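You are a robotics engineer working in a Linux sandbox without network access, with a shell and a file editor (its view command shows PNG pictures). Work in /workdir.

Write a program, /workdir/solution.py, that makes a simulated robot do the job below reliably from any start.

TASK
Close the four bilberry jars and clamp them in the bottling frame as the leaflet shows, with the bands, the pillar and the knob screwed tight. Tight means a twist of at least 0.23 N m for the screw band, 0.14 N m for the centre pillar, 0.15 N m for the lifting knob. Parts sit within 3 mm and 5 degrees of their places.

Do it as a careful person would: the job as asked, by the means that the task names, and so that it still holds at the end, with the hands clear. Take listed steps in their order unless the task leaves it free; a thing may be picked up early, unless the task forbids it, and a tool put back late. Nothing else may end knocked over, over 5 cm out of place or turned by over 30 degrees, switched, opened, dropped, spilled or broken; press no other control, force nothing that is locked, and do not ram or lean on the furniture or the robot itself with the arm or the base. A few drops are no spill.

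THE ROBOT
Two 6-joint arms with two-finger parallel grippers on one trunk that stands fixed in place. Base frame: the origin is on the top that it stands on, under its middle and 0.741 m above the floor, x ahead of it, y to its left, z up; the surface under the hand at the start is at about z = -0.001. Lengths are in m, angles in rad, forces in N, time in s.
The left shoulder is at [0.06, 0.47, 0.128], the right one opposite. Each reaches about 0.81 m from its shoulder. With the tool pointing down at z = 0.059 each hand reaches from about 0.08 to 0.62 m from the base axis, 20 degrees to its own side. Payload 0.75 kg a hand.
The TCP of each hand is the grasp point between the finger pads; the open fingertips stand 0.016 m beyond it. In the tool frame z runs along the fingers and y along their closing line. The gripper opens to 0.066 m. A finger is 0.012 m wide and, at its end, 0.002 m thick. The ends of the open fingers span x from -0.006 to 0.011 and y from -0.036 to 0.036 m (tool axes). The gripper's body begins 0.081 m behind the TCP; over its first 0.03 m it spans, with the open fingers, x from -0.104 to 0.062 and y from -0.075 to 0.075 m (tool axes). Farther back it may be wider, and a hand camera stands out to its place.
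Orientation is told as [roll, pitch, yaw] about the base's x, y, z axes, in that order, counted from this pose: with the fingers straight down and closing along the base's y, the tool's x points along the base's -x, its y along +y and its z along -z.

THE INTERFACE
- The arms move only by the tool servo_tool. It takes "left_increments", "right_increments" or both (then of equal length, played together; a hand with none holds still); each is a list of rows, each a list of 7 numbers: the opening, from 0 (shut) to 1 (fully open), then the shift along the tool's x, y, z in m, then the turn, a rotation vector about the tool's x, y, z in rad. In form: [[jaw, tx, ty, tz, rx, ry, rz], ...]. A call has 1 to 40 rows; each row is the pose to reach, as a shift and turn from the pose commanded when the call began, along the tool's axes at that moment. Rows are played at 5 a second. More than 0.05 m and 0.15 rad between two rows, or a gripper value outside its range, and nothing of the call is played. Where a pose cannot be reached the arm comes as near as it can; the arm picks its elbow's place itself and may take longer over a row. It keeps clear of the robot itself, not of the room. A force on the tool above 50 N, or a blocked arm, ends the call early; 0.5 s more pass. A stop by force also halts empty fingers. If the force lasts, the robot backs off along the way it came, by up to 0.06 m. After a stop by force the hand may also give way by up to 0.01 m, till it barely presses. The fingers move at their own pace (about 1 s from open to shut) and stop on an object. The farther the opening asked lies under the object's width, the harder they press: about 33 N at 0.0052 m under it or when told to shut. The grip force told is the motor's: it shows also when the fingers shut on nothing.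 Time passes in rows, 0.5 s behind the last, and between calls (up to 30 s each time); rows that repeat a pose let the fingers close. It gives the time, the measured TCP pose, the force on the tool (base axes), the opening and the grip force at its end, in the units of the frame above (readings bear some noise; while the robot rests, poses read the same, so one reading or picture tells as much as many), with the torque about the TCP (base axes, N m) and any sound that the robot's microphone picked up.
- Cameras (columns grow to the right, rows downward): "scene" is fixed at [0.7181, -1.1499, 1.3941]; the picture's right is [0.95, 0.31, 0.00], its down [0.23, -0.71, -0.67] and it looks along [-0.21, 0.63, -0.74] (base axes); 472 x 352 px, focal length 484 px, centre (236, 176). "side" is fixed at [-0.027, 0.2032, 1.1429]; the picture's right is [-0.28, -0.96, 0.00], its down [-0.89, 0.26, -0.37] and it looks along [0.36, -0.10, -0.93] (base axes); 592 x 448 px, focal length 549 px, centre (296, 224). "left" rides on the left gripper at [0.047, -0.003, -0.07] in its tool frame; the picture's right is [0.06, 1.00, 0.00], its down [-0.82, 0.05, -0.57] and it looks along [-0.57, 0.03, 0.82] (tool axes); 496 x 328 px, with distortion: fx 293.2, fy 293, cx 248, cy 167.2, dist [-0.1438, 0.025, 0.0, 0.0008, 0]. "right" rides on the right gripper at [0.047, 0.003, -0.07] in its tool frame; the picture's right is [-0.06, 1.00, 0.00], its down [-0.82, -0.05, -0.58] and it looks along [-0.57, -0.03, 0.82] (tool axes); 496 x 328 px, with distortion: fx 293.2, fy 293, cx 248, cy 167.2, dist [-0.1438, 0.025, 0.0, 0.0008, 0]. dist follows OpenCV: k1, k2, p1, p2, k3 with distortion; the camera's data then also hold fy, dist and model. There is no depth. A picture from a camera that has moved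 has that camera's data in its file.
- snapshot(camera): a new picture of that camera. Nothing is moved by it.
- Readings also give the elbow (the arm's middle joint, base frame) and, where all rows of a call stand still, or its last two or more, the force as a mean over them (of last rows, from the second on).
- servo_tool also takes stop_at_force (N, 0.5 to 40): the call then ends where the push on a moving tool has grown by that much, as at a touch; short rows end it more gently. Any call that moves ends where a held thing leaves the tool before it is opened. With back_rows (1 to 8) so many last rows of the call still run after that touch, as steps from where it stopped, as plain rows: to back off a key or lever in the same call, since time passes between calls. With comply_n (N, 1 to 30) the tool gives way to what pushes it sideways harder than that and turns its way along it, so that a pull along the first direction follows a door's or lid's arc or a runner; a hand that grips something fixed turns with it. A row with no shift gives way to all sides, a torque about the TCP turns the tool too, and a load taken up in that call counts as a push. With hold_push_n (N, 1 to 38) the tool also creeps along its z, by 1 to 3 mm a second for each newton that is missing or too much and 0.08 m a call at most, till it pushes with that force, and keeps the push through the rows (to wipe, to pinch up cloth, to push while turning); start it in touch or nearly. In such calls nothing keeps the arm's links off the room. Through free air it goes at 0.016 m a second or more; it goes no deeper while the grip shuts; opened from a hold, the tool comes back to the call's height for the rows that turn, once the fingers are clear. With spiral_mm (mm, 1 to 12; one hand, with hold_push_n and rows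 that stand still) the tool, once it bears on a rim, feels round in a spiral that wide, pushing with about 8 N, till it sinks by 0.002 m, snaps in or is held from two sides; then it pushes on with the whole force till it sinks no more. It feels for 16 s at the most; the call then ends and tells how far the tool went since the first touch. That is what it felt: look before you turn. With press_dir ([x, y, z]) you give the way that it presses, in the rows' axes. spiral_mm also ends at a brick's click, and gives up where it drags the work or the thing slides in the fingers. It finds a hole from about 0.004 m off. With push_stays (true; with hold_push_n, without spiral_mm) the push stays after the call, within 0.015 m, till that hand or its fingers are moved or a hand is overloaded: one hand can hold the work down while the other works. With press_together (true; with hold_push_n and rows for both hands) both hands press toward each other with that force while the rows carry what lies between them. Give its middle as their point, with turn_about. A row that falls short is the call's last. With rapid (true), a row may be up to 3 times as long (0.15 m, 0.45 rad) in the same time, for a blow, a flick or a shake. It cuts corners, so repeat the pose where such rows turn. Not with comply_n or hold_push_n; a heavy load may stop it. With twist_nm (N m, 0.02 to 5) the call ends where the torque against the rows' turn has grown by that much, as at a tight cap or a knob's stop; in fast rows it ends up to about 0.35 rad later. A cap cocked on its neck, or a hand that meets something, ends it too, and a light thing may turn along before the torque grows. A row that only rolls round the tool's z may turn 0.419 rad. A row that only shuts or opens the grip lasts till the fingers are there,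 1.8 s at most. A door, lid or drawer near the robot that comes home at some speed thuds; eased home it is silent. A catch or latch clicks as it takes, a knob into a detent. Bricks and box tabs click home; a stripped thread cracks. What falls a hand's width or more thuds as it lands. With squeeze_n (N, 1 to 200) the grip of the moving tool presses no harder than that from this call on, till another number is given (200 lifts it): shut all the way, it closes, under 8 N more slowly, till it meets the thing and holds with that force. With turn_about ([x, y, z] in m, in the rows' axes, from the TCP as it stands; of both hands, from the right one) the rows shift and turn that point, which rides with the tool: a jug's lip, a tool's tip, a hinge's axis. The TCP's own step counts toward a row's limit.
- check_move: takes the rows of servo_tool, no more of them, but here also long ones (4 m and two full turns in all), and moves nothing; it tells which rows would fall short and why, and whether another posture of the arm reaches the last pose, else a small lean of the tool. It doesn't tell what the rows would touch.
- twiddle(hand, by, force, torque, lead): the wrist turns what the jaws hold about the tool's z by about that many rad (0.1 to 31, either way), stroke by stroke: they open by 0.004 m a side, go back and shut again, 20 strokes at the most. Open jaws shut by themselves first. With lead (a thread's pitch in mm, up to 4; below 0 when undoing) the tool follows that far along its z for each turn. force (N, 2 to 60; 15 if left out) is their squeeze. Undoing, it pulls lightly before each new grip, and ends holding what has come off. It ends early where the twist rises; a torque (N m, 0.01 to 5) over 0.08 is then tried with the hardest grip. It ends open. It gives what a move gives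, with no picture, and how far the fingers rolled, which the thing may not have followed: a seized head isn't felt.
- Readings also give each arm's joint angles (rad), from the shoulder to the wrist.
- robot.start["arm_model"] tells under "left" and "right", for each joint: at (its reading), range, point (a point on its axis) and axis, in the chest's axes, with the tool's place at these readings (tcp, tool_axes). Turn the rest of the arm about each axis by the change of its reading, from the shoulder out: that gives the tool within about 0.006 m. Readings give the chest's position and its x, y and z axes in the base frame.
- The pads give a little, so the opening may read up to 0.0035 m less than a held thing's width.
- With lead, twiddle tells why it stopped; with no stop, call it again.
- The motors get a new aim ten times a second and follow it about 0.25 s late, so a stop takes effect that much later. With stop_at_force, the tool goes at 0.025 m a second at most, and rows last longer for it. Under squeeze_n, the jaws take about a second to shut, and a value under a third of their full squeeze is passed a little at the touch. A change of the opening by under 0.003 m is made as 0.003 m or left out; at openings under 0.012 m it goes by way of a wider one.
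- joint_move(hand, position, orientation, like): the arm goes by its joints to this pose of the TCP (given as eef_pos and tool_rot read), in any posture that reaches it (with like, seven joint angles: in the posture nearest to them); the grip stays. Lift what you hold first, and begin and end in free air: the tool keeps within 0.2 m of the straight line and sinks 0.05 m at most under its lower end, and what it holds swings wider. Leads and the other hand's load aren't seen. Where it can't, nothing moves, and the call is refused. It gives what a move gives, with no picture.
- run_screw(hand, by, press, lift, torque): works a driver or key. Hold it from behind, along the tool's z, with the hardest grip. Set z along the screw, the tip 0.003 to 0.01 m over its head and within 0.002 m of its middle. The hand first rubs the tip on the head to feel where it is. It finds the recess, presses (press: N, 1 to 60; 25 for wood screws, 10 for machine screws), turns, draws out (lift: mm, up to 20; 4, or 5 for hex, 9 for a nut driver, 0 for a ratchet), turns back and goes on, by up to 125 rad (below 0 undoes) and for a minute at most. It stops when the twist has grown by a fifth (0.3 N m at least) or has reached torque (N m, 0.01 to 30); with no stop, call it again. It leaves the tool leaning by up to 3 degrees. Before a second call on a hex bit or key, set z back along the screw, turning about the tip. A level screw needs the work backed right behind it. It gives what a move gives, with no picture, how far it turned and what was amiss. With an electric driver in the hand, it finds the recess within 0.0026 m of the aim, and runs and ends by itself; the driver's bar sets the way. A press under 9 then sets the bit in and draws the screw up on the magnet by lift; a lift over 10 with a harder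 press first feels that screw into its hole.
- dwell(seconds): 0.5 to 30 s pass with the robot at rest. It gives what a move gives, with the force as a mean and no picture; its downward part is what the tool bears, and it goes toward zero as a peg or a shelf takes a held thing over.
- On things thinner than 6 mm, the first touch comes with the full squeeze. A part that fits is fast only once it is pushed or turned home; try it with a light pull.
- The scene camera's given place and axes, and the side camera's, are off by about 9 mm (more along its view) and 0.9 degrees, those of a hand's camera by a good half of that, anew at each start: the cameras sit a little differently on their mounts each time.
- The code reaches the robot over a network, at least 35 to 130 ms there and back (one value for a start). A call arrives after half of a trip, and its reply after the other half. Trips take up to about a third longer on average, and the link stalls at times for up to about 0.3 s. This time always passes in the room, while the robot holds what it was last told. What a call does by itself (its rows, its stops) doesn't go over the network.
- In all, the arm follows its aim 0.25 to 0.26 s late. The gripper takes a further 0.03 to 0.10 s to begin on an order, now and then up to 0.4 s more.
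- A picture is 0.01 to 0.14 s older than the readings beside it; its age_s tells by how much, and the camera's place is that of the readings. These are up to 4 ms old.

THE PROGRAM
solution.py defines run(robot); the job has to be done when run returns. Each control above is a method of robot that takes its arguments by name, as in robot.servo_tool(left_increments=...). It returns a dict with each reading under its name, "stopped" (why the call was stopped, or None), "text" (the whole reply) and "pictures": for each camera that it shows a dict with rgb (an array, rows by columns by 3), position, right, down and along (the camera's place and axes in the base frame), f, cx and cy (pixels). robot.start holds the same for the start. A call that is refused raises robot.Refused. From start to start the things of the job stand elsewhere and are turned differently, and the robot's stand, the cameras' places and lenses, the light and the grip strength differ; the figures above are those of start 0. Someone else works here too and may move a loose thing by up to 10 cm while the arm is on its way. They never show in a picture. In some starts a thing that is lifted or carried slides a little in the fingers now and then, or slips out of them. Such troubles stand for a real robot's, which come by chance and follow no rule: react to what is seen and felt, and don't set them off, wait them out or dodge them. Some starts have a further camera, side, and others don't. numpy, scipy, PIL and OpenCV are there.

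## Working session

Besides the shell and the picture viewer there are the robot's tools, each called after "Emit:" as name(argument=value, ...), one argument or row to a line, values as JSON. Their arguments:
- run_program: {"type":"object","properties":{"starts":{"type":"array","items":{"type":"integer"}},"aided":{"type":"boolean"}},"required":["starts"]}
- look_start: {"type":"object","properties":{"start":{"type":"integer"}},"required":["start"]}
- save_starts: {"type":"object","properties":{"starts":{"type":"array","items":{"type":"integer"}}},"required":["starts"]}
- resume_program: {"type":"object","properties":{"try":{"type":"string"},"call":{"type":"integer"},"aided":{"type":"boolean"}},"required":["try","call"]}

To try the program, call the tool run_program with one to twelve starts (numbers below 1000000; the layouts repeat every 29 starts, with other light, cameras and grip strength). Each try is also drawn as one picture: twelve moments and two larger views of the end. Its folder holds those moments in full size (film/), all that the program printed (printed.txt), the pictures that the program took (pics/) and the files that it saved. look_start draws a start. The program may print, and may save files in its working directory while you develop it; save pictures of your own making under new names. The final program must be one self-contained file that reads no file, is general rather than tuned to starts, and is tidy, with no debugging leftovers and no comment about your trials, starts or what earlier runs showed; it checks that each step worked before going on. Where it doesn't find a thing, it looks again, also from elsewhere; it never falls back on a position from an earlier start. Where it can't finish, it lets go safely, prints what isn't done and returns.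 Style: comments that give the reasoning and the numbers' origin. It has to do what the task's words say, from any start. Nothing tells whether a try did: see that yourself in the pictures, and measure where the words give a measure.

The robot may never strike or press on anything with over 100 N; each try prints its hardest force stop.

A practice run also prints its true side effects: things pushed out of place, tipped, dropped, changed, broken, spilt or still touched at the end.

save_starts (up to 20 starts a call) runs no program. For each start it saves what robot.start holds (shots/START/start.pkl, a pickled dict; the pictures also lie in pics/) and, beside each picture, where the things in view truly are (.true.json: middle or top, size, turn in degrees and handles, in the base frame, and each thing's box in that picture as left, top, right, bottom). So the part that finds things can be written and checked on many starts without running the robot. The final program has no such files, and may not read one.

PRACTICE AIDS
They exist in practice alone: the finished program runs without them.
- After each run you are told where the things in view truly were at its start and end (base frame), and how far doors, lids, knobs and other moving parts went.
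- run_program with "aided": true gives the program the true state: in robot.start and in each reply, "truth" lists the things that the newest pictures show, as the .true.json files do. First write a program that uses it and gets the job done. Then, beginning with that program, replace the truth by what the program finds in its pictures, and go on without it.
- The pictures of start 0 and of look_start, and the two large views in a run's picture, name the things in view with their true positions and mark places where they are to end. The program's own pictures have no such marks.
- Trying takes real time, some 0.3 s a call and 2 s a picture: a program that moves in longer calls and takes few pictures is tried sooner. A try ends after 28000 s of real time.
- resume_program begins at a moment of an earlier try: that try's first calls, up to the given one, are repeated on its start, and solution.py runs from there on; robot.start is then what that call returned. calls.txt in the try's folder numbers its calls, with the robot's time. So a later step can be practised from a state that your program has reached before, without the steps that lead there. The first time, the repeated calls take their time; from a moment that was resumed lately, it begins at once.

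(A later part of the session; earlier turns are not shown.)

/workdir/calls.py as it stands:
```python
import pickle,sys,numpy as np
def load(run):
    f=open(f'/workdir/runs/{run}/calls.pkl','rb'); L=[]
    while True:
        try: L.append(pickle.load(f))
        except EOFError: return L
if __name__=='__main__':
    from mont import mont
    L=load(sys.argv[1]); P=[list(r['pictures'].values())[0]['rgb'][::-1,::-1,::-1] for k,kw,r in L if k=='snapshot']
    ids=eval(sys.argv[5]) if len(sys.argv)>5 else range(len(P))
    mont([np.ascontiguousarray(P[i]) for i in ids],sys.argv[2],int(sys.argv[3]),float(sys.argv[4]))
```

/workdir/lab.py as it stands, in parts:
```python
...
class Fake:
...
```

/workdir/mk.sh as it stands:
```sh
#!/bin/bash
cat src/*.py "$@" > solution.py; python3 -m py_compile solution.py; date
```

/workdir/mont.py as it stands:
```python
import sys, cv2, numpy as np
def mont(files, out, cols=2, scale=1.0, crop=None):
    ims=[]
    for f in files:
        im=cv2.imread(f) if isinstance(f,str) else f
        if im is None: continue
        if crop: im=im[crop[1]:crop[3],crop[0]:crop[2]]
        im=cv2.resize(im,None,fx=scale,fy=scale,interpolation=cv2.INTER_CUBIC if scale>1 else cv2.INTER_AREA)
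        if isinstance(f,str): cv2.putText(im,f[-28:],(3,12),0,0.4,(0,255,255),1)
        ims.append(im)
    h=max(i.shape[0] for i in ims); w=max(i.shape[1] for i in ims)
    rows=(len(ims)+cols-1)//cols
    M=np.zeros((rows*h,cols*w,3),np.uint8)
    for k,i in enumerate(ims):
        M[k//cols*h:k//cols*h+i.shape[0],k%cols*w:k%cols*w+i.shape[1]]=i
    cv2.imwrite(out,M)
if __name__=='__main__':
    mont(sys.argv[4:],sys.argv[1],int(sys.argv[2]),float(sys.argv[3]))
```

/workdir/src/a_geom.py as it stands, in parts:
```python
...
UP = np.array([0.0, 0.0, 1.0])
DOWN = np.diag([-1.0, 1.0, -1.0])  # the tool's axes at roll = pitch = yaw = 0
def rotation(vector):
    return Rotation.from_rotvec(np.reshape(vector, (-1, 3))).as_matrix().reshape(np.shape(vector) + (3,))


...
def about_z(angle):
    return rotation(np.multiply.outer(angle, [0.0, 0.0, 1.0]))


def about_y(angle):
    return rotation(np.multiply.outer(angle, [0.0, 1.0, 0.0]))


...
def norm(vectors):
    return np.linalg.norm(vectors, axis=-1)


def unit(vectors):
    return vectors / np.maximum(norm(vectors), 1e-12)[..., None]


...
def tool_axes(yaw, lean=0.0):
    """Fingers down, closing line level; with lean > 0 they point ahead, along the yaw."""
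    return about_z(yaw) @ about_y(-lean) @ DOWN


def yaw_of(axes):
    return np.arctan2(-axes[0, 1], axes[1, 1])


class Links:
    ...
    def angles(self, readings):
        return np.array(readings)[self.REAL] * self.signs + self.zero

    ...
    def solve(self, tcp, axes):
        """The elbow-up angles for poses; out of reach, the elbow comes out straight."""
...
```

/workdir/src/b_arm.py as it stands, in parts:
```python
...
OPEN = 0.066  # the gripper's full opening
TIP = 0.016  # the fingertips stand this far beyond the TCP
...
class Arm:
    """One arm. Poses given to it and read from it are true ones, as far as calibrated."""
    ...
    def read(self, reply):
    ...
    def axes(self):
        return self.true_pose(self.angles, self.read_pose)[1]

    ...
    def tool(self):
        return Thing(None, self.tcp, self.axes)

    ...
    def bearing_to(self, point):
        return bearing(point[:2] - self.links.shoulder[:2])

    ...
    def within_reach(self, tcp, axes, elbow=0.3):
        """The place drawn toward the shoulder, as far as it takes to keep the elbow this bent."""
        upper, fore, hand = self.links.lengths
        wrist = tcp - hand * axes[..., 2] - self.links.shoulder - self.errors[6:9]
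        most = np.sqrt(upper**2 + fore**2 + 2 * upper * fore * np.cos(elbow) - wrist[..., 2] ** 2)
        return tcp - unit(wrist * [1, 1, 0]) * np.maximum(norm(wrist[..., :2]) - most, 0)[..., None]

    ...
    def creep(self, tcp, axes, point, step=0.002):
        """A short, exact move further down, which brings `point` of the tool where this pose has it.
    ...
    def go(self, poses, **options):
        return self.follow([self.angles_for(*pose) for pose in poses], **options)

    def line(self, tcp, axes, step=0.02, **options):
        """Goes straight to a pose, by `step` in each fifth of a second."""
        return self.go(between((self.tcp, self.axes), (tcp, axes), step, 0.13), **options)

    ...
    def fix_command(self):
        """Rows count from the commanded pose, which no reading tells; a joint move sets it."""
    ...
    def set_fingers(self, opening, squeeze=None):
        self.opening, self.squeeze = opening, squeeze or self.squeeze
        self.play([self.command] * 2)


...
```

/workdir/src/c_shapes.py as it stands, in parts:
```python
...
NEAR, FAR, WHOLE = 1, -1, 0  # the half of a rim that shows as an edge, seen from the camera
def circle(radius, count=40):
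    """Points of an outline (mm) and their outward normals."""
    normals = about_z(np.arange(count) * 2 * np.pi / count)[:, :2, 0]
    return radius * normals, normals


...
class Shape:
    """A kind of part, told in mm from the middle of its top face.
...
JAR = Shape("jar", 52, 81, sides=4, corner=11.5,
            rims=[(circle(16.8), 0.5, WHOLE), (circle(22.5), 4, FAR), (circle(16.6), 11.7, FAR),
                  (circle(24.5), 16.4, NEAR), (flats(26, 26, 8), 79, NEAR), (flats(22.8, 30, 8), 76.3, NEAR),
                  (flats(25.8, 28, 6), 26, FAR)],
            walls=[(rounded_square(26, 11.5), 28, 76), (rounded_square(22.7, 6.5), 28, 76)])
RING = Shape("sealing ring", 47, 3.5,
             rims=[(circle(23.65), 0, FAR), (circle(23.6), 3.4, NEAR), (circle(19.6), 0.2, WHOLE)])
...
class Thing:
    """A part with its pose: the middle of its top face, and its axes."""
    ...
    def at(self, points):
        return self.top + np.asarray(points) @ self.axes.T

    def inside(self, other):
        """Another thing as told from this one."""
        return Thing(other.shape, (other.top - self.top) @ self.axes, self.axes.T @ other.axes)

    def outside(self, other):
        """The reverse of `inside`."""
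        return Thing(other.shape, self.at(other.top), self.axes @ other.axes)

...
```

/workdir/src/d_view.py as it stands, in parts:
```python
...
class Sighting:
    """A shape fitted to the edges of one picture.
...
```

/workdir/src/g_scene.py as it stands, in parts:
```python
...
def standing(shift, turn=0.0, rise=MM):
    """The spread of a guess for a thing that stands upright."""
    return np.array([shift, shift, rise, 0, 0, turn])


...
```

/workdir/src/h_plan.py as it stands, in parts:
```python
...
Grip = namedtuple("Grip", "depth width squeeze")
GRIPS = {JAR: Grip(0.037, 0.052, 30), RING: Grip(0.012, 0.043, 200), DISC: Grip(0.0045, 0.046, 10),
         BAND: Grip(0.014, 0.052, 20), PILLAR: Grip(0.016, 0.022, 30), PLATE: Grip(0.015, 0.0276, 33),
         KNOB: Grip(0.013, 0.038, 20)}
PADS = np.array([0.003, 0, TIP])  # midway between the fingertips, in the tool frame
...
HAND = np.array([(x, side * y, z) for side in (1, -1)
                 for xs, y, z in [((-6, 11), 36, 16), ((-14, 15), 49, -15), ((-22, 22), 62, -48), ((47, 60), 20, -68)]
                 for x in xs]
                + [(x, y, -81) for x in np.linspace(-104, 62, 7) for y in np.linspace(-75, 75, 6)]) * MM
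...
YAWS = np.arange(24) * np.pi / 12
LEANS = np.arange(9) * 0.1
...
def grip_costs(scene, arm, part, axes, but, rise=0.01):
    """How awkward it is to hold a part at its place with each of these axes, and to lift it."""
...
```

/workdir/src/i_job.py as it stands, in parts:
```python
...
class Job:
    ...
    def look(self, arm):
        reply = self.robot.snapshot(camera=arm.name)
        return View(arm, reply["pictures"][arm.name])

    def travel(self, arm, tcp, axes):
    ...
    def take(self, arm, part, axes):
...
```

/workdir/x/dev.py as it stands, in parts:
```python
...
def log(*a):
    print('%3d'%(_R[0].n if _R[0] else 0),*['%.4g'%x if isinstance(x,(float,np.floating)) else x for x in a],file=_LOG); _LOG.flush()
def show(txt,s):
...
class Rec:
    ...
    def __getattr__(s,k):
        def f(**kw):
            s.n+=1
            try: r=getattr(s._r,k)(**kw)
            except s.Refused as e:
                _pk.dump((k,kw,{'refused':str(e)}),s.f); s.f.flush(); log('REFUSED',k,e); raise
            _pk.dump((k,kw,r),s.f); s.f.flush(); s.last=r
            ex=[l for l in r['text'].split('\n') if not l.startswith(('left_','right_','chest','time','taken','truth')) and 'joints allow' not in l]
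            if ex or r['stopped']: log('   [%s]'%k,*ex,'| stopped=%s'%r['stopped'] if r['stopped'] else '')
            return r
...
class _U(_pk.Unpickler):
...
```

View /tmp/m.png

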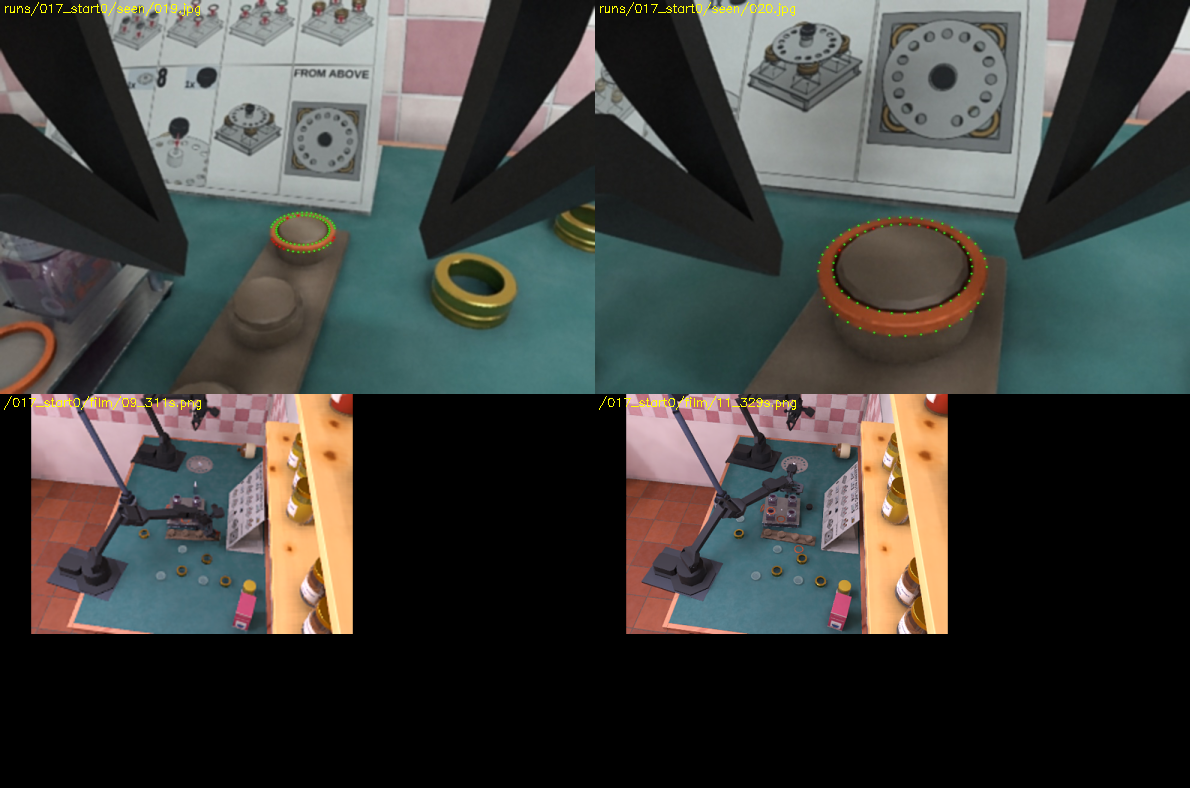

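```bash
cd /workdir
python3 - <<'E'
s=open('x/dev.py').read()
s=s.replace("and 'joints allow' not in l]","and 'joints allow' not in l and 'stops so far' not in l]")
s=s.replace("if ex or r['stopped']: log('   [%s]'%k,*ex,'| stopped=%s'%r['stopped'] if r['stopped'] else '')","if ex or r['stopped']: log('   [%s]'%k,' '.join(ex).replace('; the commanded pose is now the measured one',''),'| STOP' if r['stopped'] else '')")
s+='''def resume(robot,*states):
    Rec(robot); best=None
    for run,call in states:
        job=_U(open('/workdir/runs/%s/job%d.pkl'%(run,call),'rb')).load()
        d=sum(norm(a.angles-a.links.angles(robot.start[a.name+'_joint angles'])) for a in job.arms)
        if not best or d<best[0]: best=(d,job,run,call)
    _R[0].n=best[3]; log('RESUMED',best[2],best[0]); return best[1],best[2]
def true(name,near):
    T=[t for t in _R[0].last.get('truth') or [] if t['name']==name]
    return min(T,key=lambda t:norm(np.array(t['centre'])-near)) if T else dict(centre=[0,0,0],tilt=-1,yaw=0,foot_top_z=[0,0])
def in_hand(txt,a,sh):
    t=true(sh.name,a.tcp); log('   HAND',txt,(np.array(t['centre'])-a.tcp)@a.axes*1e3,'tilt',t['tilt'],'lean %.0f'%np.degrees(np.arccos(np.clip(-a.axes[2,2],-1,1))),'w',a.width,a.grip)
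JARS=[('011_start0',111),('011_start1',109),('011_start26',113)]
'''
open('x/dev.py','w').write(s)
E
cat > x/r.py <<'E'
def oval(sy):
    def el(r):
        p,n=circle(r); return p*[1,sy],unit(n*[sy,1])
    return Shape('sealing ring',47,3.5,rims=[(el(23.65), 0, FAR), (el(23.6), 3.4, NEAR), (el(19.6), 0.2, WHOLE)])
def grip_place(part,axes): return part.top-.002*UP-axes@(PADS-[0,0,GRIPS[part.shape].depth-.002])
def run(robot):
    job,name=resume(robot,*JARS); S=job.scene; a=job.arms[1]
    cfg={'011_start0':[(.5,.006,.041),(.0,.006,.041),(.3,.006,.042),(.5,.006,.039)],'011_start1':[(.7,.006,.041),(.3,.009,.041),(.3,.004,.041),(.3,.006,.043)],'011_start26':[(.5,.009,.043),(.3,.012,.043),(.2,.006,.037),(.3,.006,.041)]}[name]
    P=sorted([t for t in S.loose if t.shape is RING],key=lambda t:t.top[0]); J=sorted(job.tops,key=lambda t:-norm(t.top-a.links.shoulder))
    for (lean,depth,op),p,j in zip(cfg,P,J):
        GRIPS[RING]=Grip(depth,op,200); log('=====',lean,depth,op)
        A=tool_axes(YAWS,lean); R=A[grip_costs(S,a,p,A,[p]+S.rack).argmin()]
        try: job.take(a,p,R)
        except Trouble: continue
        in_hand('lifted',a,RING)
        T=Thing(RING,j.top+.0035*UP); A=tool_axes(YAWS,LEANS[:,None]).reshape(-1,3,3); R=A[grip_costs(S,a,T,A,[j,S.frame],.02).argmin()]
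        job.travel(a,grip_place(T,R)+.025*UP,R); v=job.look(a); in_hand('carried',a,RING)
        g=a.tool.outside(Thing(oval(min((a.width+.2*(depth-.003))/.0473,1)),a.held.top,about_y(lean/2)@DOWN))
        s=Sighting(v,g,[.002,.0005,.002,.05,.25,0],axes=v.tool); show('held',s); h=a.tool.inside(s.thing); log('  held',h.top*1e3,h.axes[:,2])
        if s.support<.6: continue
        q=Sighting(v,j,standing(.002,.02)); show('jar',q); top=q.thing.top; foot=h.at([0,0,-.0035])
        low=min((R@(np.array([[-.001,0,TIP],[.009,0,TIP]])-foot).T)[2].min()+.002,-.019*norm((R@h.axes)[:2,2])+.002,0)
        pose=lambda z:(top+(z-low)*UP-R@foot,R)
        def where(t): log('  ',t,(a.tool.at(foot)-top)@about_z(yaw_of(R))*1e3,a.force,a.width,a.grip)
        a.line(*pose(.008),step=.005); a.creep(*pose(.003),foot); a.creep(*pose(.001),foot); where('low %.1f'%(low*1e3))
        a.set_fingers(.052); where('open'); a.line(a.within_reach(a.tcp+.03*UP,R),R); a.opening=OPEN; v=job.look(a); show('set',Sighting(v,T,[.002,.002,.002,.05,.05,0]))
        t=true(RING.name,top); log('   RESULT',(np.array(t['centre'])-true(JAR.name,top)['centre'])@about_z(yaw_of(R))*1e3,t['tilt'])
E
./mk.sh x/dev.py x/e6.py x/r.py
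```

```text
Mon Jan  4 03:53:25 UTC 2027
```

Emit:
resume_program(
  try="011_start0",
  call=111,
  aided=true,
)

```text
start 0: the program ran to its end; ended at 270 s after 44 calls; force stops 0; side effects: none; picture: runs/018_start0/film.png
truly, at the start (base frame, m): bottling frame middle [0.336, 0.044, 0.022], turned -77.0 degrees; bilberry jar middle [0.097, 0.101, 0.039], turned -65.0 degrees; sealing ring middle [0.311, -0.131, 0.025], turned -82.0 degrees; glass disc middle [0.398, -0.201, 0.005], turned -79.0 degrees; bilberry jar middle [0.37, 0.318, 0.039], turned 172.0 degrees; sealing ring middle [0.384, -0.12, 0.025], turned -82.0 degrees; glass disc middle [0.136, -0.07, 0.005], turned -42.0 degrees; bilberry jar middle [0.463, 0.28, 0.039], turned -136.0 degrees; sealing ring middle [0.458, -0.109, 0.025], turned -82.0 degrees; glass disc middle [0.35, -0.382, 0.005], turned -72.0 degrees; bilberry jar middle [0.172, 0.299, 0.039], turned -47.0 degrees; sealing ring middle [0.531, -0.099, 0.025], turned -82.0 degrees; glass disc middle [0.551, -0.341, 0.005], turned -145.0 degrees; keeper plate middle [0.283, 0.486, 0.01], turned 81.0 degrees; screw band middle [0.438, -0.327, 0.009], turned 119.0 degrees; screw band middle [0.172, -0.173, 0.009], turned -28.0 degrees
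truly, at the end (base frame, m): bottling frame middle [0.336, 0.041, 0.022], turned -77.0 degrees; bilberry jar middle [0.378, 0.108, 0.046], turned -167.0 degrees; sealing ring middle [0.319, -0.115, 0.023], turned -70.0 degrees; glass disc middle [0.398, -0.201, 0.005], turned -79.0 degrees; bilberry jar middle [0.294, -0.027, 0.046], turned 103.0 degrees; sealing ring middle [0.398, -0.105, 0.024], turned -85.0 degrees; glass disc middle [0.136, -0.07, 0.005], turned -42.0 degrees; bilberry jar middle [0.269, 0.083, 0.046], turned 103.0 degrees; sealing ring middle [0.472, -0.094, 0.023], turned -91.0 degrees; glass disc middle [0.35, -0.382, 0.005], turned -72.0 degrees; bilberry jar middle [0.404, -0.001, 0.046], turned -76.0 degrees; sealing ring middle [0.55, -0.092, 0.023], turned -56.0 degrees; glass disc middle [0.551, -0.341, 0.005], turned -145.0 degrees; keeper plate middle [0.283, 0.486, 0.01], turned 81.0 degrees; screw band middle [0.438, -0.327, 0.009], turned 119.0 degrees; screw band middle [0.172, -0.173, 0.009], turned -28.0 degrees
```

```bash
cd /workdir && grep -vE "  at |SEE.*take" runs/018_start0/log.txt | cut -c1-150
```

```text
111 RESUMED 011_start0 0.003464
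111 ===== 0.5 0.006 0.041
119   shut [-0.05  0.52  1.07] [0.8 0.1 3.1] 0.0455 31.8
120    [servo_tool] stopped in row 4 (right hand): the held thing left the tool | STOP
121   lifted [-24.04   0.78 -40.95] [-0.9 -3.1 -2.5] 0.0409 0
121    HAND lifted [22.88  4.09 56.25] tilt 33 lean 28 w 0.0409 0
123    HAND carried [ 214.04 -124.71  -26.95] tilt 0 lean 34 w 0.0409 0
123 SEE 3 held sealing ring sup 0.21 seen 0.92 d [ 2.51 -0.28 -0.65] [ 15.77 600.98   0.  ]
123   held [ 4.59 -0.28  8.52] [-0.75  0.01 -0.66]
123 ===== 0 0.006 0.041
130   shut [ 0.27 -0.44  1.83] [ 4.4  5.6 12.8] 0.0455 31.7
131    [servo_tool] stopped in row 4 (right hand): the held thing left the tool | STOP
132   lifted [ -1.04   1.95 -45.16] [ 1.3  0.1 -0.5] 0.0413 0
132    HAND lifted [-4.44 -2.66 57.45] tilt 34 lean 1 w 0.0413 0
134    HAND carried [210.03 -96.54  37.47] tilt 33 lean 17 w 0.0413 0.1
134 SEE 6 held sealing ring sup 0.19 seen 0.90 d [ 6.53 -0.18 -1.44] [  19.19 -191.13    0.  ]
134   held [ 9.29 -0.18  6.71] [ 0.19  0.02 -0.98]
134 ===== 0.3 0.006 0.042
141   shut [ 0.88 -1.26  1.25] [1.8 2.1 3.6] 0.0459 19.9
142    [servo_tool] stopped in row 4 (right hand): the held thing left the tool | STOP
143   lifted [-14.68  -0.13 -43.53] [ 1.6  0.9 -1.1] 0.0429 0
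143    HAND lifted [10.16 -2.5  58.49] tilt 34 lean 17 w 0.0429 0
145    HAND carried [124.75 -51.05  78.17] tilt 33 lean 11 w 0.0429 0
145 SEE 9 held sealing ring sup 0.17 seen 0.91 d [ 5.32 -0.65 -0.81] [ 24.78 108.8    0.  ]
145   held [ 6.87 -0.65  8.01] [-0.26  0.02 -0.97]
145 ===== 0.5 0.006 0.039
152   shut [ 2.35 -0.27  2.1 ] [-4.2 -3.7  1.3] 0.0455 32.6
153   lifted [-19.13   0.13 -37.9 ] [ 5.   3.6 -3.5] 0.0409 10
153    HAND lifted [-10.7   -2.25  19.17] tilt 22 lean 28 w 0.0409 10
154    [servo_tool] stopped in row 4 (right hand): the held thing left the tool | STOP
155    HAND carried [ 41.4  -10.59 124.53] tilt 33 lean 28 w 0.0393 0
155 SEE 12 held sealing ring sup 0.16 seen 0.90 d [ 2.42 -0.18 -1.75] [   4.4  -256.47    0.  ]
155   held [ 2.04 -0.18  6.39] [ 0.01  0.   -1.  ]
```

```bash
cd /workdir
python3 - <<'E'
s=open('x/r.py').read()
i=s.index("    cfg="); j=s.index("\n",i)
s=s[:i]+"""    cfg={'011_start0':[(.5,.012,.043),(.3,.012,.043),(.3,.012,.045),(.5,.012,.044)]}[name]
    for o in (.05,.05,.049,.048,.047,.0455,.0455,.041,.041,.0425,.047): a.set_fingers(o,200); log('jaw',o,a.width,a.grip)"""+s[j:]
open('x/r.py','w').write(s)
E
./mk.sh x/dev.py x/e6.py x/r.py
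```

```text
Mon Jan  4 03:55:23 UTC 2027
```

Emit:
resume_program(
  try="011_start0",
  call=111,
  aided=true,
)

```text
start 0: the program ran to its end; ended at 288 s after 61 calls; force stops 0; side effects: none; picture: runs/019_start0/film.png
truly, at the start (base frame, m): bottling frame middle [0.336, 0.044, 0.022], turned -77.0 degrees; bilberry jar middle [0.097, 0.101, 0.039], turned -65.0 degrees; sealing ring middle [0.311, -0.131, 0.025], turned -82.0 degrees; glass disc middle [0.398, -0.201, 0.005], turned -79.0 degrees; bilberry jar middle [0.37, 0.318, 0.039], turned 172.0 degrees; sealing ring middle [0.384, -0.12, 0.025], turned -82.0 degrees; glass disc middle [0.136, -0.07, 0.005], turned -42.0 degrees; bilberry jar middle [0.463, 0.28, 0.039], turned -136.0 degrees; sealing ring middle [0.458, -0.109, 0.025], turned -82.0 degrees; glass disc middle [0.35, -0.382, 0.005], turned -72.0 degrees; bilberry jar middle [0.172, 0.299, 0.039], turned -47.0 degrees; sealing ring middle [0.531, -0.099, 0.025], turned -82.0 degrees; glass disc middle [0.551, -0.341, 0.005], turned -145.0 degrees; keeper plate middle [0.283, 0.486, 0.01], turned 81.0 degrees; screw band middle [0.438, -0.327, 0.009], turned 119.0 degrees; screw band middle [0.172, -0.173, 0.009], turned -28.0 degrees
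truly, at the end (base frame, m): bottling frame middle [0.336, 0.041, 0.022], turned -77.0 degrees; bilberry jar middle [0.378, 0.108, 0.046], turned -167.0 degrees; sealing ring middle [0.312, -0.128, 0.025], turned -87.0 degrees; glass disc middle [0.398, -0.201, 0.005], turned -79.0 degrees; bilberry jar middle [0.294, -0.027, 0.046], turned 103.0 degrees; sealing ring middle [0.219, 0.116, 0.02], turned 154.0 degrees; glass disc middle [0.136, -0.07, 0.005], turned -42.0 degrees; bilberry jar middle [0.27, 0.083, 0.046], turned 103.0 degrees; sealing ring middle [0.402, 0.0, 0.087], turned -67.0 degrees; glass disc middle [0.35, -0.382, 0.005], turned -72.0 degrees; bilberry jar middle [0.404, -0.001, 0.046], turned -76.0 degrees; sealing ring middle [0.523, -0.098, 0.023], turned -91.0 degrees; glass disc middle [0.551, -0.341, 0.005], turned -145.0 degrees; keeper plate middle [0.283, 0.486, 0.01], turned 81.0 degrees; screw band middle [0.438, -0.327, 0.009], turned 119.0 degrees; screw band middle [0.172, -0.173, 0.009], turned -28.0 degrees
```

```bash
cd /workdir && grep -vE "  at |SEE.*take" runs/019_start0/log.txt | cut -c1-150
```

```text
111 RESUMED 011_start0 0.003464
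112 jaw 0.05 0.0502 0
113 jaw 0.05 0.0502 0
114 jaw 0.049 0.0502 0
115 jaw 0.048 0.0469 0.1
116 jaw 0.047 0.0469 0
117 jaw 0.0455 0.0469 0.1
118 jaw 0.0455 0.0469 0
119 jaw 0.041 0.0409 0
120 jaw 0.041 0.0409 0
121 jaw 0.0425 0.0409 0.1
122 jaw 0.047 0.0469 0.1
122 ===== 0.5 0.012 0.043
130   shut [ 1.06 -0.56 -0.01] [-0.8  0.9  3.9] 0.0452 14.6
131    [servo_tool] stopped in row 4 (right hand): the held thing left the tool | STOP
132   lifted [-24.53   0.82 -42.44] [-1.2 -2.6 -1.9] 0.0439 0
132    HAND lifted [26.34 -3.69 47.56] tilt 0 lean 29 w 0.0439 0
134    HAND carried [ 212.69 -129.35  -35.98] tilt 0 lean 35 w 0.0439 0.1
134 SEE 3 held sealing ring sup 0.27 seen 0.92 d [-4.56 -0.56 -4.28] [ 59.9  -49.17   0.  ]
134   held [-3.58 -0.56 -0.02] [-0.2   0.06 -0.98]
134 ===== 0.3 0.012 0.043
141   shut [ 1.58 -0.39  1.6 ] [-2.5 -3.2  1.6] 0.0439 6.1
142    [servo_tool] stopped in row 4 (right hand): the held thing left the tool | STOP
143   lifted [-16.3    5.   -46.04] [-2.7 -4.3 -2.6] 0.0422 0.3
143    HAND lifted [ 3.73 -2.29  3.65] tilt 3 lean 18 w 0.0422 0.3
145    HAND carried [11.53 -1.69 22.91] tilt 29 lean 17 w 0.0419 0.2
145 SEE 6 held sealing ring sup 0.25 seen 0.90 d [6.22 0.12 3.87] [-23.14 348.34   0.  ]
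145   held [7.07 0.12 6.35] [-0.48 -0.02 -0.88]
145 ===== 0.3 0.012 0.045
152   shut [ 1.8  -0.07  1.1 ] [-0.9 -1.4  1.3] 0.0449 0
153   lifted [-13.82   1.38 -43.64] [-1.  -1.2 -4.9] 0.0449 0
153    HAND lifted [ 1.62 -1.9   3.56] tilt 2 lean 17 w 0.0449 0
155    HAND carried [ 1.3  -2.93  3.06] tilt 3 lean 11 w 0.0449 0.1
155 SEE 9 held sealing ring sup 0.90 seen 0.91 d [-0.44 -0.13 -0.54] [ -2.23 116.35   0.  ]
155   held [ 0.17 -0.13  2.44] [-0.26 -0.   -0.96]
155 SEE 10 jar jar sup 0.66 seen 0.87 d [ 1.4  -1.43 -1.05] [ -4.69   0.03 -23.32]
158    low -9.5 [-0.08 -0.03 11.07] [ 6.2  9.9 -0.9] 0.0449 0.1
159    open [-0.01  0.48 10.99] [ 6.5  9.7 -0.4] 0.0521 0.1
161 SEE 11 set sealing ring sup 0.96 seen 1.00 d [1.92 0.4  2.1 ] [ 60.68 -25.2  -12.58]
161    RESULT [ 201.   -348.14   87.  ] 5
161 ===== 0.5 0.012 0.044
168   shut [-3.72 -0.48 -0.92] [1.7 0.7 3.3] 0.0455 10.5
169    [servo_tool] stopped in row 4 (right hand): the held thing left the tool | STOP
170   lifted [-26.13   0.73 -43.16] [-0.9 -0.8 -0.3] 0.0422 0.1
170    HAND lifted [35.51  3.64 46.48] tilt 33 lean 29 w 0.0422 0.1
172    HAND carried [-71.64 -85.63  26.9 ] tilt 5 lean 0 w 0.0422 0.1
172 SEE 14 held sealing ring sup 0.43 seen 0.91 d [ 4.82 -0.29  3.  ] [ 40.08 256.08   0.  ]
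172   held [10.64 -0.29  8.09] [-0.48  0.04 -0.87]
```

```bash
cd /workdir
cat > x/r.py <<'E'
def grip_place(part,axes): return part.top-.002*UP-axes@(PADS-[0,0,GRIPS[part.shape].depth-.002])
def run(robot):
    job,name=resume(robot,*JARS); S=job.scene; a=job.arms[1]
    cfg=itertools.cycle([(.3,.011,.0455),(.5,.011,.0455),(.1,.009,.046),(.5,.009,.046),(.3,.012,.0463),(.3,.007,.0463),(.7,.010,.0458)])
    P=sorted([t for t in S.loose if t.shape is RING],key=lambda t:t.top[0])
    for p in P:
      for k in range(5):
        lean,depth,op=next(cfg); GRIPS[RING]=Grip(depth,op,200); log('=====',lean,depth,op)
        R=tool_axes(a.bearing_to(p.top)-.3*(lean<.4),lean); a.opening=OPEN; Y=about_z(yaw_of(R))
        (a.line if k else lambda *q:job.travel(a,*q))(grip_place(p,R)+.035*UP,R); a.line(grip_place(p,R)+.02*UP,R,step=.008)
        s=Sighting(job.look(a),p,[.003,.003,.001,.02,.02,0]); t=true(RING.name,p.top)
        if s.support<.6 or t['tilt']>12: break
        p.top=s.thing.top; tcp=grip_place(p,R); c0=np.array(t['centre'])
        if t['tilt']<2: peg=p.top.copy(); tp=c0
        a.opening=.056; a.creep(tcp+.005*UP,R,PADS,.008); a.creep(tcp+.001*UP,R,PADS); a.set_fingers(op,200); log('  shut',(a.tcp-tcp)@R*1e3,a.width,a.grip)
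        held=a.tool.inside(p); t0,R0=a.tcp,a.axes
        if a.go([(t0+h*UP,R0) for h in (.001,.003,.006,.009,.012,.018,.026,.035)]): a.fix_command()
        in_hand('lifted',a,RING)
        a.line(t0+.02*UP,R,step=.008); v=job.look(a); s=Sighting(v,a.tool.outside(held),[.002,.0005,.003,.05,.1,0],axes=v.tool); h=a.tool.inside(s.thing); log('  held %.2f'%s.support,h.top*1e3,'was',held.top*1e3,s.thing.axes[:,2]@Y)
        if s.support<.6: continue
        foot=h.at([0,0,-.0035]); pose=lambda z:(peg+z*UP-R@foot,R)
        a.creep(*pose(.006),foot,.005); a.creep(*pose(.002),foot); a.creep(*pose(-.0005),foot); e=(a.tool.at(foot)-peg)@Y*1e3
        a.set_fingers(.052); t=true(RING.name,peg); log('  put',e,(a.tool.at(foot)-peg)@Y*1e3,'RESULT',(t['centre']-tp)@Y*1e3,t['tilt'])
        a.line(a.tcp+.02*UP,R)
E
./mk.sh x/dev.py x/e6.py x/r.py
```

```text
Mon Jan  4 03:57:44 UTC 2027
```

Emit:
resume_program(
  try="011_start0",
  call=111,
  aided=true,
)

```text
start 0: the program ran to its end; ended at 470 s after 226 calls; force stops 0; side effects: none; picture: runs/020_start0/film.png
truly, at the start (base frame, m): bottling frame middle [0.336, 0.044, 0.022], turned -77.0 degrees; bilberry jar middle [0.097, 0.101, 0.039], turned -65.0 degrees; sealing ring middle [0.311, -0.131, 0.025], turned -82.0 degrees; glass disc middle [0.398, -0.201, 0.005], turned -79.0 degrees; bilberry jar middle [0.37, 0.318, 0.039], turned 172.0 degrees; sealing ring middle [0.384, -0.12, 0.025], turned -82.0 degrees; glass disc middle [0.136, -0.07, 0.005], turned -42.0 degrees; bilberry jar middle [0.463, 0.28, 0.039], turned -136.0 degrees; sealing ring middle [0.458, -0.109, 0.025], turned -82.0 degrees; glass disc middle [0.35, -0.382, 0.005], turned -72.0 degrees; bilberry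 jar middle [0.172, 0.299, 0.039], turned -47.0 degrees; sealing ring middle [0.531, -0.099, 0.025], turned -82.0 degrees; glass disc middle [0.551, -0.341, 0.005], turned -145.0 degrees; keeper plate middle [0.283, 0.486, 0.01], turned 81.0 degrees; screw band middle [0.438, -0.327, 0.009], turned 119.0 degrees; screw band middle [0.172, -0.173, 0.009], turned -28.0 degrees
truly, at the end (base frame, m): bottling frame middle [0.336, 0.041, 0.022], turned -77.0 degrees; bilberry jar middle [0.378, 0.108, 0.046], turned -167.0 degrees; sealing ring middle [0.307, -0.132, 0.025], turned -81.0 degrees; glass disc middle [0.398, -0.201, 0.005], turned -79.0 degrees; bilberry jar middle [0.294, -0.027, 0.046], turned 103.0 degrees; sealing ring middle [0.387, -0.116, 0.023], turned -70.0 degrees; glass disc middle [0.136, -0.07, 0.005], turned -42.0 degrees; bilberry jar middle [0.269, 0.083, 0.046], turned 103.0 degrees; sealing ring middle [0.455, -0.112, 0.025], turned -82.0 degrees; glass disc middle [0.35, -0.382, 0.005], turned -72.0 degrees; bilberry jar middle [0.404, -0.001, 0.046], turned -76.0 degrees; sealing ring middle [0.528, -0.103, 0.025], turned -90.0 degrees; glass disc middle [0.551, -0.341, 0.005], turned -145.0 degrees; keeper plate middle [0.283, 0.486, 0.01], turned 81.0 degrees; screw band middle [0.438, -0.327, 0.009], turned 119.0 degrees; screw band middle [0.172, -0.173, 0.009], turned -28.0 degrees
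```

```bash
cd /workdir && grep -vE "  at |SEE.*take" runs/020_start0/log.txt | cut -c1-150
```

```text
111 RESUMED 011_start0 0.003464
111 ===== 0.3 0.011 0.0455
118   shut [0.11 0.25 0.3 ] 0.0455 2.7
119    HAND lifted [ 2.97 -2.17  5.99] tilt 3 lean 17 w 0.0452 0.3
121   held 0.86 [ 1.44 -0.27  8.14] was [ 2.3  -0.22  4.79] [-0.03 -0.08  1.  ]
125   put [-0.65  0.02 -0.21] [-0.79  0.39 -1.41] RESULT [-1.61  1.19  1.  ] 6
126 ===== 0.5 0.011 0.0455
132   shut [ 1.87 -0.04  0.26] 0.0449 0.2
133    HAND lifted [ 4.68 -2.29  2.95] tilt 4 lean 29 w 0.0449 0
135   held 0.93 [ 2.18 -0.07  2.82] was [0.16 0.04 4.99] [0.03 0.07 1.  ]
139   put [-0.89  0.08 -0.64] [-1.42  0.09 -1.24] RESULT [-1.4   0.21  0.  ] 1
140 ===== 0.1 0.009 0.046
146    [servo_tool] stopped in row 2 (right hand): the held thing left the tool | STOP
146   shut [ 0.03  0.06 -0.53] 0.0459 31.2
147    HAND lifted [ 9.35 -3.01 52.03] tilt 0 lean 7 w 0.0455 0
149   held 0.31 [ 6.44  0.33 15.19] was [ 2.79 -0.08  7.53] [-0.11  0.01  0.99]
149 ===== 0.5 0.009 0.046
155   shut [ 0.25 -0.5   0.01] 0.0455 0
156    HAND lifted [21.08 -3.48 39.01] tilt 0 lean 29 w 0.0455 0.1
158   held 0.26 [ 7.45  0.35 12.29] was [1.76 0.49 7.24] [0.   0.08 1.  ]
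158 ===== 0.3 0.012 0.0463
164   shut [ 1.16 -1.23  1.98] 0.0469 0
165    HAND lifted [ 3.21 -2.32  4.66] tilt 1 lean 17 w 0.0469 0
167   held 0.92 [ 2.16 -0.16  4.03] was [1.24 1.24 2.1 ] [-0.01  0.01  1.  ]
171   put [-0.36 -0.07  0.07] [-0.66 -0.11 -0.63] RESULT [-0.8  0.6  0. ] 0
172 ===== 0.3 0.007 0.0463
178   shut [ 0.34 -0.59 -0.09] 0.0469 0.2
179    HAND lifted [11.32 -2.7  41.83] tilt 1 lean 17 w 0.0469 0.1
181   held 0.39 [ 7.82  0.92 14.9 ] was [2.13 0.65 9.16] [-0.28 -0.03  0.96]
181 ===== 0.7 0.01 0.0458
187   shut [ 1.62 -0.38  0.41] 0.0462 1.8
188    HAND lifted [ 3.99 -1.88  6.66] tilt 3 lean 40 w 0.0459 0.2
190   held 0.72 [ 1.27 -0.19  7.57] was [0.1  0.35 6.06] [0.   0.06 1.  ]
194   put [0.82 0.03 0.11] [ 0.85 -0.48 -0.92] RESULT [-0.68  0.74  0.  ] 0
195 ===== 0.3 0.011 0.0455
201   shut [ 0.7  -0.33 -1.11] 0.0462 3.6
202    [servo_tool] stopped in row 5 (right hand): the held thing left the tool | STOP
203    HAND lifted [ 4.07 -2.3  11.61] tilt 0 lean 17 w 0.0462 3.8
204    [servo_tool] stopped in row 3 (right hand): the held thing left the tool | STOP
205   held 0.94 [ 4.14 -0.2  14.86] was [1.71 0.32 6.2 ] [0. 0. 1.]
208    [servo_tool] stopped in row 3 (right hand): the held thing left the tool | STOP
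209   put [-0.22 -0.2   1.86] [-0.6   0.63  1.6 ] RESULT [ 0.86 -0.5   1.  ] 8
210 ===== 0.5 0.011 0.0455
213 ===== 0.1 0.009 0.046
219   shut [ 2.7  -0.57  2.75] 0.0455 0
220    HAND lifted [ 0.33 -1.61  5.2 ] tilt 1 lean 5 w 0.0455 0.1
222   held 0.97 [ 0.95 -0.28  4.2 ] was [0.06 0.61 4.26] [-0.03 -0.02  1.  ]
226   put [-0.93 -0.71 -3.05] [-0.86 -1.04 -3.11] RESULT [-0.43 -0.9   0.  ] 0
227 ===== 0.5 0.009 0.046
233   shut [-0.74 -0.39 -0.93] 0.0469 3.6
234    [servo_tool] stopped in row 5 (right hand): the held thing left the tool | STOP
235    HAND lifted [ 7.93 -1.72 14.58] tilt 1 lean 29 w 0.0469 3.9
237   held 0.99 [ 6.05 -0.22 14.41] was [2.77 0.4  8.17] [ 0.02 -0.03  1.  ]
238    [servo_tool] stopped in row 3 (right hand): the held thing left the tool | STOP
241   put [0.96 0.41 4.51] [-1.32  0.88  3.35] RESULT [-0.68 -0.74  0.  ] 0
242 ===== 0.3 0.012 0.0463
248   shut [-0.4   0.22 -1.66] 0.0465 0.1
249    HAND lifted [14.51 -2.89 39.34] tilt 1 lean 17 w 0.0465 0
251   held 0.37 [ 7.79  0.18 13.39] was [ 2.83 -0.19  5.74] [-0.21 -0.    0.98]
251 ===== 0.3 0.007 0.0463
257   shut [ 1.47 -0.38 -0.09] 0.0465 0
258    HAND lifted [11.03 -2.51 42.41] tilt 0 lean 17 w 0.0465 0
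260   held 0.19 [ 5.46 -0.03  5.15] was [0.89 0.36 9.19] [-0.22 -0.01  0.97]
260 ===== 0.7 0.01 0.0458
266   shut [-0.89 -0.34 -1.15] 0.0469 4.4
267    [servo_tool] stopped in row 5 (right hand): the held thing left the tool | STOP
268    HAND lifted [10.4  -1.67 13.7 ] tilt 4 lean 41 w 0.0459 0.9
270   held 0.93 [ 8.52 -0.47 13.45] was [2.66 0.38 7.6 ] [ 0.03 -0.01  1.  ]
274   put [-0.23 -1.16  6.87] [ 0.05 -0.95  7.07] RESULT [-3.56  0.55  0.  ] 0
275 ===== 0.3 0.011 0.0455
281   shut [-1.21  1.33 -2.64] 0.0455 0.2
282    HAND lifted [ 3.72 -2.49 10.75] tilt 1 lean 17 w 0.0455 0.4
284   held 0.89 [ 3.34 -0.23 10.1 ] was [ 3.63 -1.26  7.73] [-0.01  0.01  1.  ]
288   put [ 0.44 -0.03  0.15] [ 0.22  0.03 -1.05] RESULT [ 0.93 -0.36  0.  ] 0
289 ===== 0.5 0.011 0.0455
295   shut [-0.11  0.16 -1.37] 0.0465 8.1
296    [servo_tool] stopped in row 5 (right hand): the held thing left the tool | STOP
297    HAND lifted [ 7.43 -1.66 15.08] tilt 1 lean 28 w 0.0465 7
298    [servo_tool] stopped in row 3 (right hand): the held thing left the tool | STOP
299   held 0.20 [1.42 0.1  5.83] was [ 2.17 -0.18  6.6 ] [ 0.23 -0.08  0.97]
299 ===== 0.1 0.009 0.046
305   shut [ 1.96 -0.31  5.99] 0.0459 0
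306    HAND lifted [ 1.55 -1.22  8.07] tilt 9 lean 6 w 0.0459 0.3
308   held 0.87 [ 1.9  -0.19  7.03] was [0.84 0.31 1.02] [-0.09 -0.14  0.99]
312   put [ 0.05  0.17 -0.24] [ 0.79 -0.83 -0.57] RESULT [-1.29 -0.57  0.  ] 0
313 ===== 0.5 0.009 0.046
319   shut [-0.21 -0.37 -0.59] 0.0469 3.5
320    [servo_tool] stopped in row 5 (right hand): the held thing left the tool | STOP
321    HAND lifted [ 8.54 -2.01 18.22] tilt 2 lean 29 w 0.0462 1.6
323   held 0.89 [ 1.56  0.03 19.85] was [2.3  0.33 7.82] [0.   0.01 1.  ]
327   put [ 0.67 -0.9   6.48] [ 0.68 -0.26  6.51] RESULT [ 2.19 -0.45  0.  ] 0
328 ===== 0.3 0.012 0.0463
334   shut [-0.79  0.51 -0.19] 0.0469 0.1
335    HAND lifted [13.77 -2.1  34.97] tilt 0 lean 17 w 0.0459 0.1
337   held 0.34 [8.2  0.4  5.88] was [ 3.22 -0.51  4.27] [-0.2   0.07  0.98]
```

```bash
cd /workdir
python3 - <<'E'
s=open('x/r.py').read()
i=s.index("    cfg="); j=s.index("\n",i)
s=s[:i]+"    cfg=itertools.cycle([(.3,.013,.045),(.5,.013,.045),(.7,.013,.045),(.5,.013,.0443),(.5,.013,.0457)])"+s[j:]
s=s.replace("a.creep(tcp+.001*UP,R,PADS); a.set_fingers","a.creep(tcp+.002*UP,R,PADS); a.creep(tcp+.0005*UP,R,PADS); a.set_fingers")
s=s.replace("a.width,a.grip)\n        held","a.width,a.grip,a.force[2])\n        held")
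s=s.replace("        in_hand('lifted',a,RING)\n","        in_hand('lifted',a,RING); a.go([(t0+[0,0,.035]+np.array(d)*.001,about_z(y)@R0) for d,y in [((0,0,20),0),((0,0,45),0),((0,-30,60),.13),((0,-60,60),.26),((0,-30,60),.13),((0,0,45),0),((0,0,20),0)]*3+[((0,0,0),0)]])\n")
open('x/r.py','w').write(s)
E
./mk.sh x/dev.py x/e6.py x/r.py
```

```text
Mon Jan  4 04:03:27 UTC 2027
```

Emit:
resume_program(
  try="011_start1",
  call=109,
  aided=true,
)

```text
start 1: the program ran to its end; ended at 327 s after 95 calls; force stops 0; side effects: none; picture: runs/021_start1/film.png
truly, at the start (base frame, m): bottling frame middle [0.236, 0.095, 0.018], turned -171.0 degrees; bilberry jar middle [0.396, 0.354, 0.036], turned -115.0 degrees; sealing ring middle [0.233, -0.083, 0.021], turned -97.0 degrees; glass disc middle [0.119, -0.07, 0.001], turned 112.0 degrees; bilberry jar middle [0.195, 0.328, 0.036], turned 53.0 degrees; sealing ring middle [0.306, -0.092, 0.021], turned -97.0 degrees; glass disc middle [0.213, -0.21, 0.001], turned -129.0 degrees; bilberry jar middle [0.509, 0.389, 0.036], turned 122.0 degrees; sealing ring middle [0.38, -0.1, 0.021], turned -97.0 degrees; glass disc middle [0.482, -0.021, 0.001], turned -20.0 degrees; bilberry jar middle [0.429, 0.221, 0.036], turned 69.0 degrees; sealing ring middle [0.453, -0.109, 0.021], turned -97.0 degrees; glass disc middle [0.399, -0.357, 0.001], turned -169.0 degrees; keeper plate middle [0.522, 0.566, 0.006], turned -168.0 degrees; screw band middle [0.321, -0.183, 0.005], turned -98.0 degrees; screw band middle [0.249, -0.342, 0.005], turned -133.0 degrees
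truly, at the end (base frame, m): bottling frame middle [0.236, 0.098, 0.018], turned -170.0 degrees; bilberry jar middle [0.172, 0.143, 0.043], turned -170.0 degrees; sealing ring middle [0.223, -0.141, -0.003], turned 48.0 degrees; glass disc middle [0.119, -0.07, 0.001], turned 112.0 degrees; bilberry jar middle [0.19, 0.033, 0.043], turned 10.0 degrees; sealing ring middle [0.316, -0.102, 0.019], turned -88.0 degrees; glass disc middle [0.213, -0.21, 0.001], turned -129.0 degrees; bilberry jar middle [0.283, 0.162, 0.043], turned 10.0 degrees; sealing ring middle [0.405, -0.106, 0.019], turned -99.0 degrees; glass disc middle [0.482, -0.021, 0.001], turned -20.0 degrees; bilberry jar middle [0.301, 0.052, 0.043], turned 10.0 degrees; sealing ring middle [0.465, -0.102, 0.021], turned -96.0 degrees; glass disc middle [0.399, -0.357, 0.001], turned -169.0 degrees; keeper plate middle [0.522, 0.566, 0.006], turned -168.0 degrees; screw band middle [0.321, -0.183, 0.005], turned -98.0 degrees; screw band middle [0.249, -0.342, 0.005], turned -133.0 degrees
```

```bash
cd /workdir && grep -vE "  at |SEE.*take" runs/021_start1/log.txt | cut -c4-150 | sed 's/  */ /g'
```

```text
 RESUMED 011_start1 0.002
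 ===== 0.3 0.013 0.045
 shut [ 0.46 -0.72 -1.22] 0.0452 0.1 2.4
 HAND lifted [-1.52 -5.17 6.39] tilt 4 lean 16 w 0.0452 1
 held 0.83 [0.58 0.16 4.88] was [1.97 0.74 4.3 ] [0.06 0.01 1. ]
 put [ 0.32 0.89 -0.99] [ 0.25 0.7 -1.4 ] RESULT [-0.65 0.76 0. ] 0
 ===== 0.5 0.013 0.045
 shut [-0.46 -0.48 0.24] 0.0452 0.1 1.2
 HAND lifted [ 2.78 -6.55 4.68] tilt 0 lean 28 w 0.0452 0
 held 0.89 [1.79 0.02 3.66] was [2.52 0.48 2.99] [-0.01 0.01 1. ]
 put [-0.46 -0.23 -1.46] [-0.13 1.56 -1.69] RESULT [0. 0. 0.] 0
 ===== 0.7 0.013 0.045
 shut [ 1.68 4. -2.89] 0.0464 4.2 9.9
 [servo_tool] right hand out of reach, approached as far as the arm can: row 2 (row 2: the arm can't take that pose from this posture; short by 
 HAND lifted [-0.23 -5.62 8.62] tilt 0 lean 36 w 0.0455 1.8
 held 0.56 [-1.39 -3.15 4.46] was [ 0.25 -3.99 6.36] [-0. -0.05 1. ]
 ===== 0.5 0.013 0.0443
 shut [-0.44 -1.35 -0.12] 0.0445 0.5 2.2
 HAND lifted [ 3.1 -7.03 4.44] tilt 0 lean 25 w 0.0443 0.1
 held 0.58 [3.94 1.29 5.17] was [2.47 1.32 3.39] [-0.02 0.01 1. ]
 ===== 0.5 0.013 0.0457
 ===== 0.3 0.013 0.045
 shut [ 1.64 -1.39 -5.79] 0.0457 2.4 1.5
 [servo_tool] stopped in row 4 (right hand): the held thing left the tool | STOP
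 HAND lifted [ 2.3 -4.91 8.46] tilt 12 lean 19 w 0.045 1.2
 held 0.72 [6.27 0.26 8.66] was [0.9 1.66 8.83] [-0.19 -0.05 0.98]
 put [-0.38 -1.33 -0.68] [ 0.91 -0.61 -1.14] RESULT [ -6.27 -10.42 1. ] 43
 ===== 0.5 0.013 0.045
 ===== 0.7 0.013 0.045
 shut [ 0.86 3.74 -1.76] 0.0461 1.6 7.7
 [servo_tool] right hand out of reach, approached as far as the arm can: row 1 (row 1: the arm can't take that pose from this posture; short by 
 HAND lifted [ 1.54 -13.39 12.09] tilt 34 lean 41 w 0.0457 0.4
 [servo_tool] right hand out of reach, approached as far as the arm can: row 22 (row 22: the arm can't take that pose from this posture; short b
 held 0.37 [-1.19 -3.86 1.22] was [ 1.14 -3.62 5.27] [0.04 0.01 1. ]
 ===== 0.5 0.013 0.0443
 ===== 0.5 0.013 0.0457
```

```bash
cd /workdir && cat >> lab.py <<'E'
def moves(run,ids,name='right'):
    L=load(run); off=int(open(f'/workdir/runs/{run}/log.txt').read(4)) if L[0][2].get('time')!=0 else 0
    a=Arm(Fake(pickle.load(open('/workdir/shots/0/start.pkl','rb'))),name); prev=None
    for i in ids:
        k,kw,r=L[i-off]
        if name+'_eef_pos' not in r: continue
        a.read(r); q=a.links.solve(*a.read_pose); p,R=a.read_pose
        if prev and name+'_increments' in kw:
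            row=np.array(kw[name+'_increments'][-1]); c=a.links.solve(prev[1]+prev[2]@row[1:4],prev[2]@rotation(row[4:]))-prev[0]
            print(i,len(kw[name+'_increments']),'cmd',(c*1e3).round(0),'dq',((q-prev[0])*1e3).round(0),'dp',((p-prev[1])@about_z(q[0])*1e3).round(1),'F',(a.force@about_z(q[0])).round(0),a.width)
        else: print(i,k,q)
        prev=(q,p,R)
E
grep -n "=====" runs/021_start1/log.txt | head -7; python3 -c "
from lab import *
moves('021_start1',range(164,178))"
```

```text
2:109 ===== 0.3 0.013 0.045
7:126 ===== 0.5 0.013 0.045
12:142 ===== 0.7 0.013 0.045
17:153 ===== 0.5 0.013 0.0443
21:164 ===== 0.5 0.013 0.0457
22:167 ===== 0.3 0.013 0.045
28:184 ===== 0.5 0.013 0.045
165 servo_tool [1.15 0.38 1.95 0.   0.33 0.04]
166 4 cmd [ -1.  29.  11.   1. -63.  -4.] dq [ -1.  16.  -1.   6. -61. -10.] dp [ 9.4 -0.1 -0.7] F [ 1.  0. -0.] 0.0661
168 21 cmd [-114.  133. -282. -167.  410.  455.] dq [-109.  110. -279. -160.  407.  453.] dp [ 22.4 -66.3   6.5] F [2. 0. 4.] 0.0661
169 3 cmd [ -2. -11.  18.  -5. -32.   5.] dq [ -2.   3.  15. -10. -32.   9.] dp [ 0.3 -1.5 -3.9] F [5. 0. 2.] 0.0661
171 2 cmd [  0.  -4.   0. -54.   1.  60.] dq [ -0.  -1.   3. -49.  -1.  55.] dp [-0.1 -5.8  0.6] F [5. 0. 2.] 0.056
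172 4 cmd [ 0. -2.  0. -0.  0.  9.] dq [-2.  1. -2. -1.  1.  1.] dp [ 0.2 -1.   0. ] F [ 1.  0. -1.] 0.056
173 5 cmd [ 0.  0.  0. 11. -0.  1.] dq [-3. -1.  7. 15. -7.  1.] dp [-1.6  0.7 -1.8] F [-0. -0. -0.] 0.056
174 2 cmd [0. 0. 0. 0. 0. 0.] dq [-1.  0. -0.  1. -0. -2.] dp [ 0.  -0.4  0. ] F [-0. -0.  1.] 0.0457
175 9 cmd [ -5. -36. -24.   5.  61. -17.] dq [  0.  10.   7. -25. -23.  31.] dp [ 1.3 -1.9 -4.7] F [-1. -0.  2.] 0.0446
176 joint_move [ 1.03  0.51  1.68 -0.21  0.62  0.57]
177 24 cmd [  2. -57. -43.  44. 119. -57.] dq [  9. -90. -56.  42. 119. -56.] dp [ 2.9  5.7 51.3] F [2. 1. 4.] 0.0448
```

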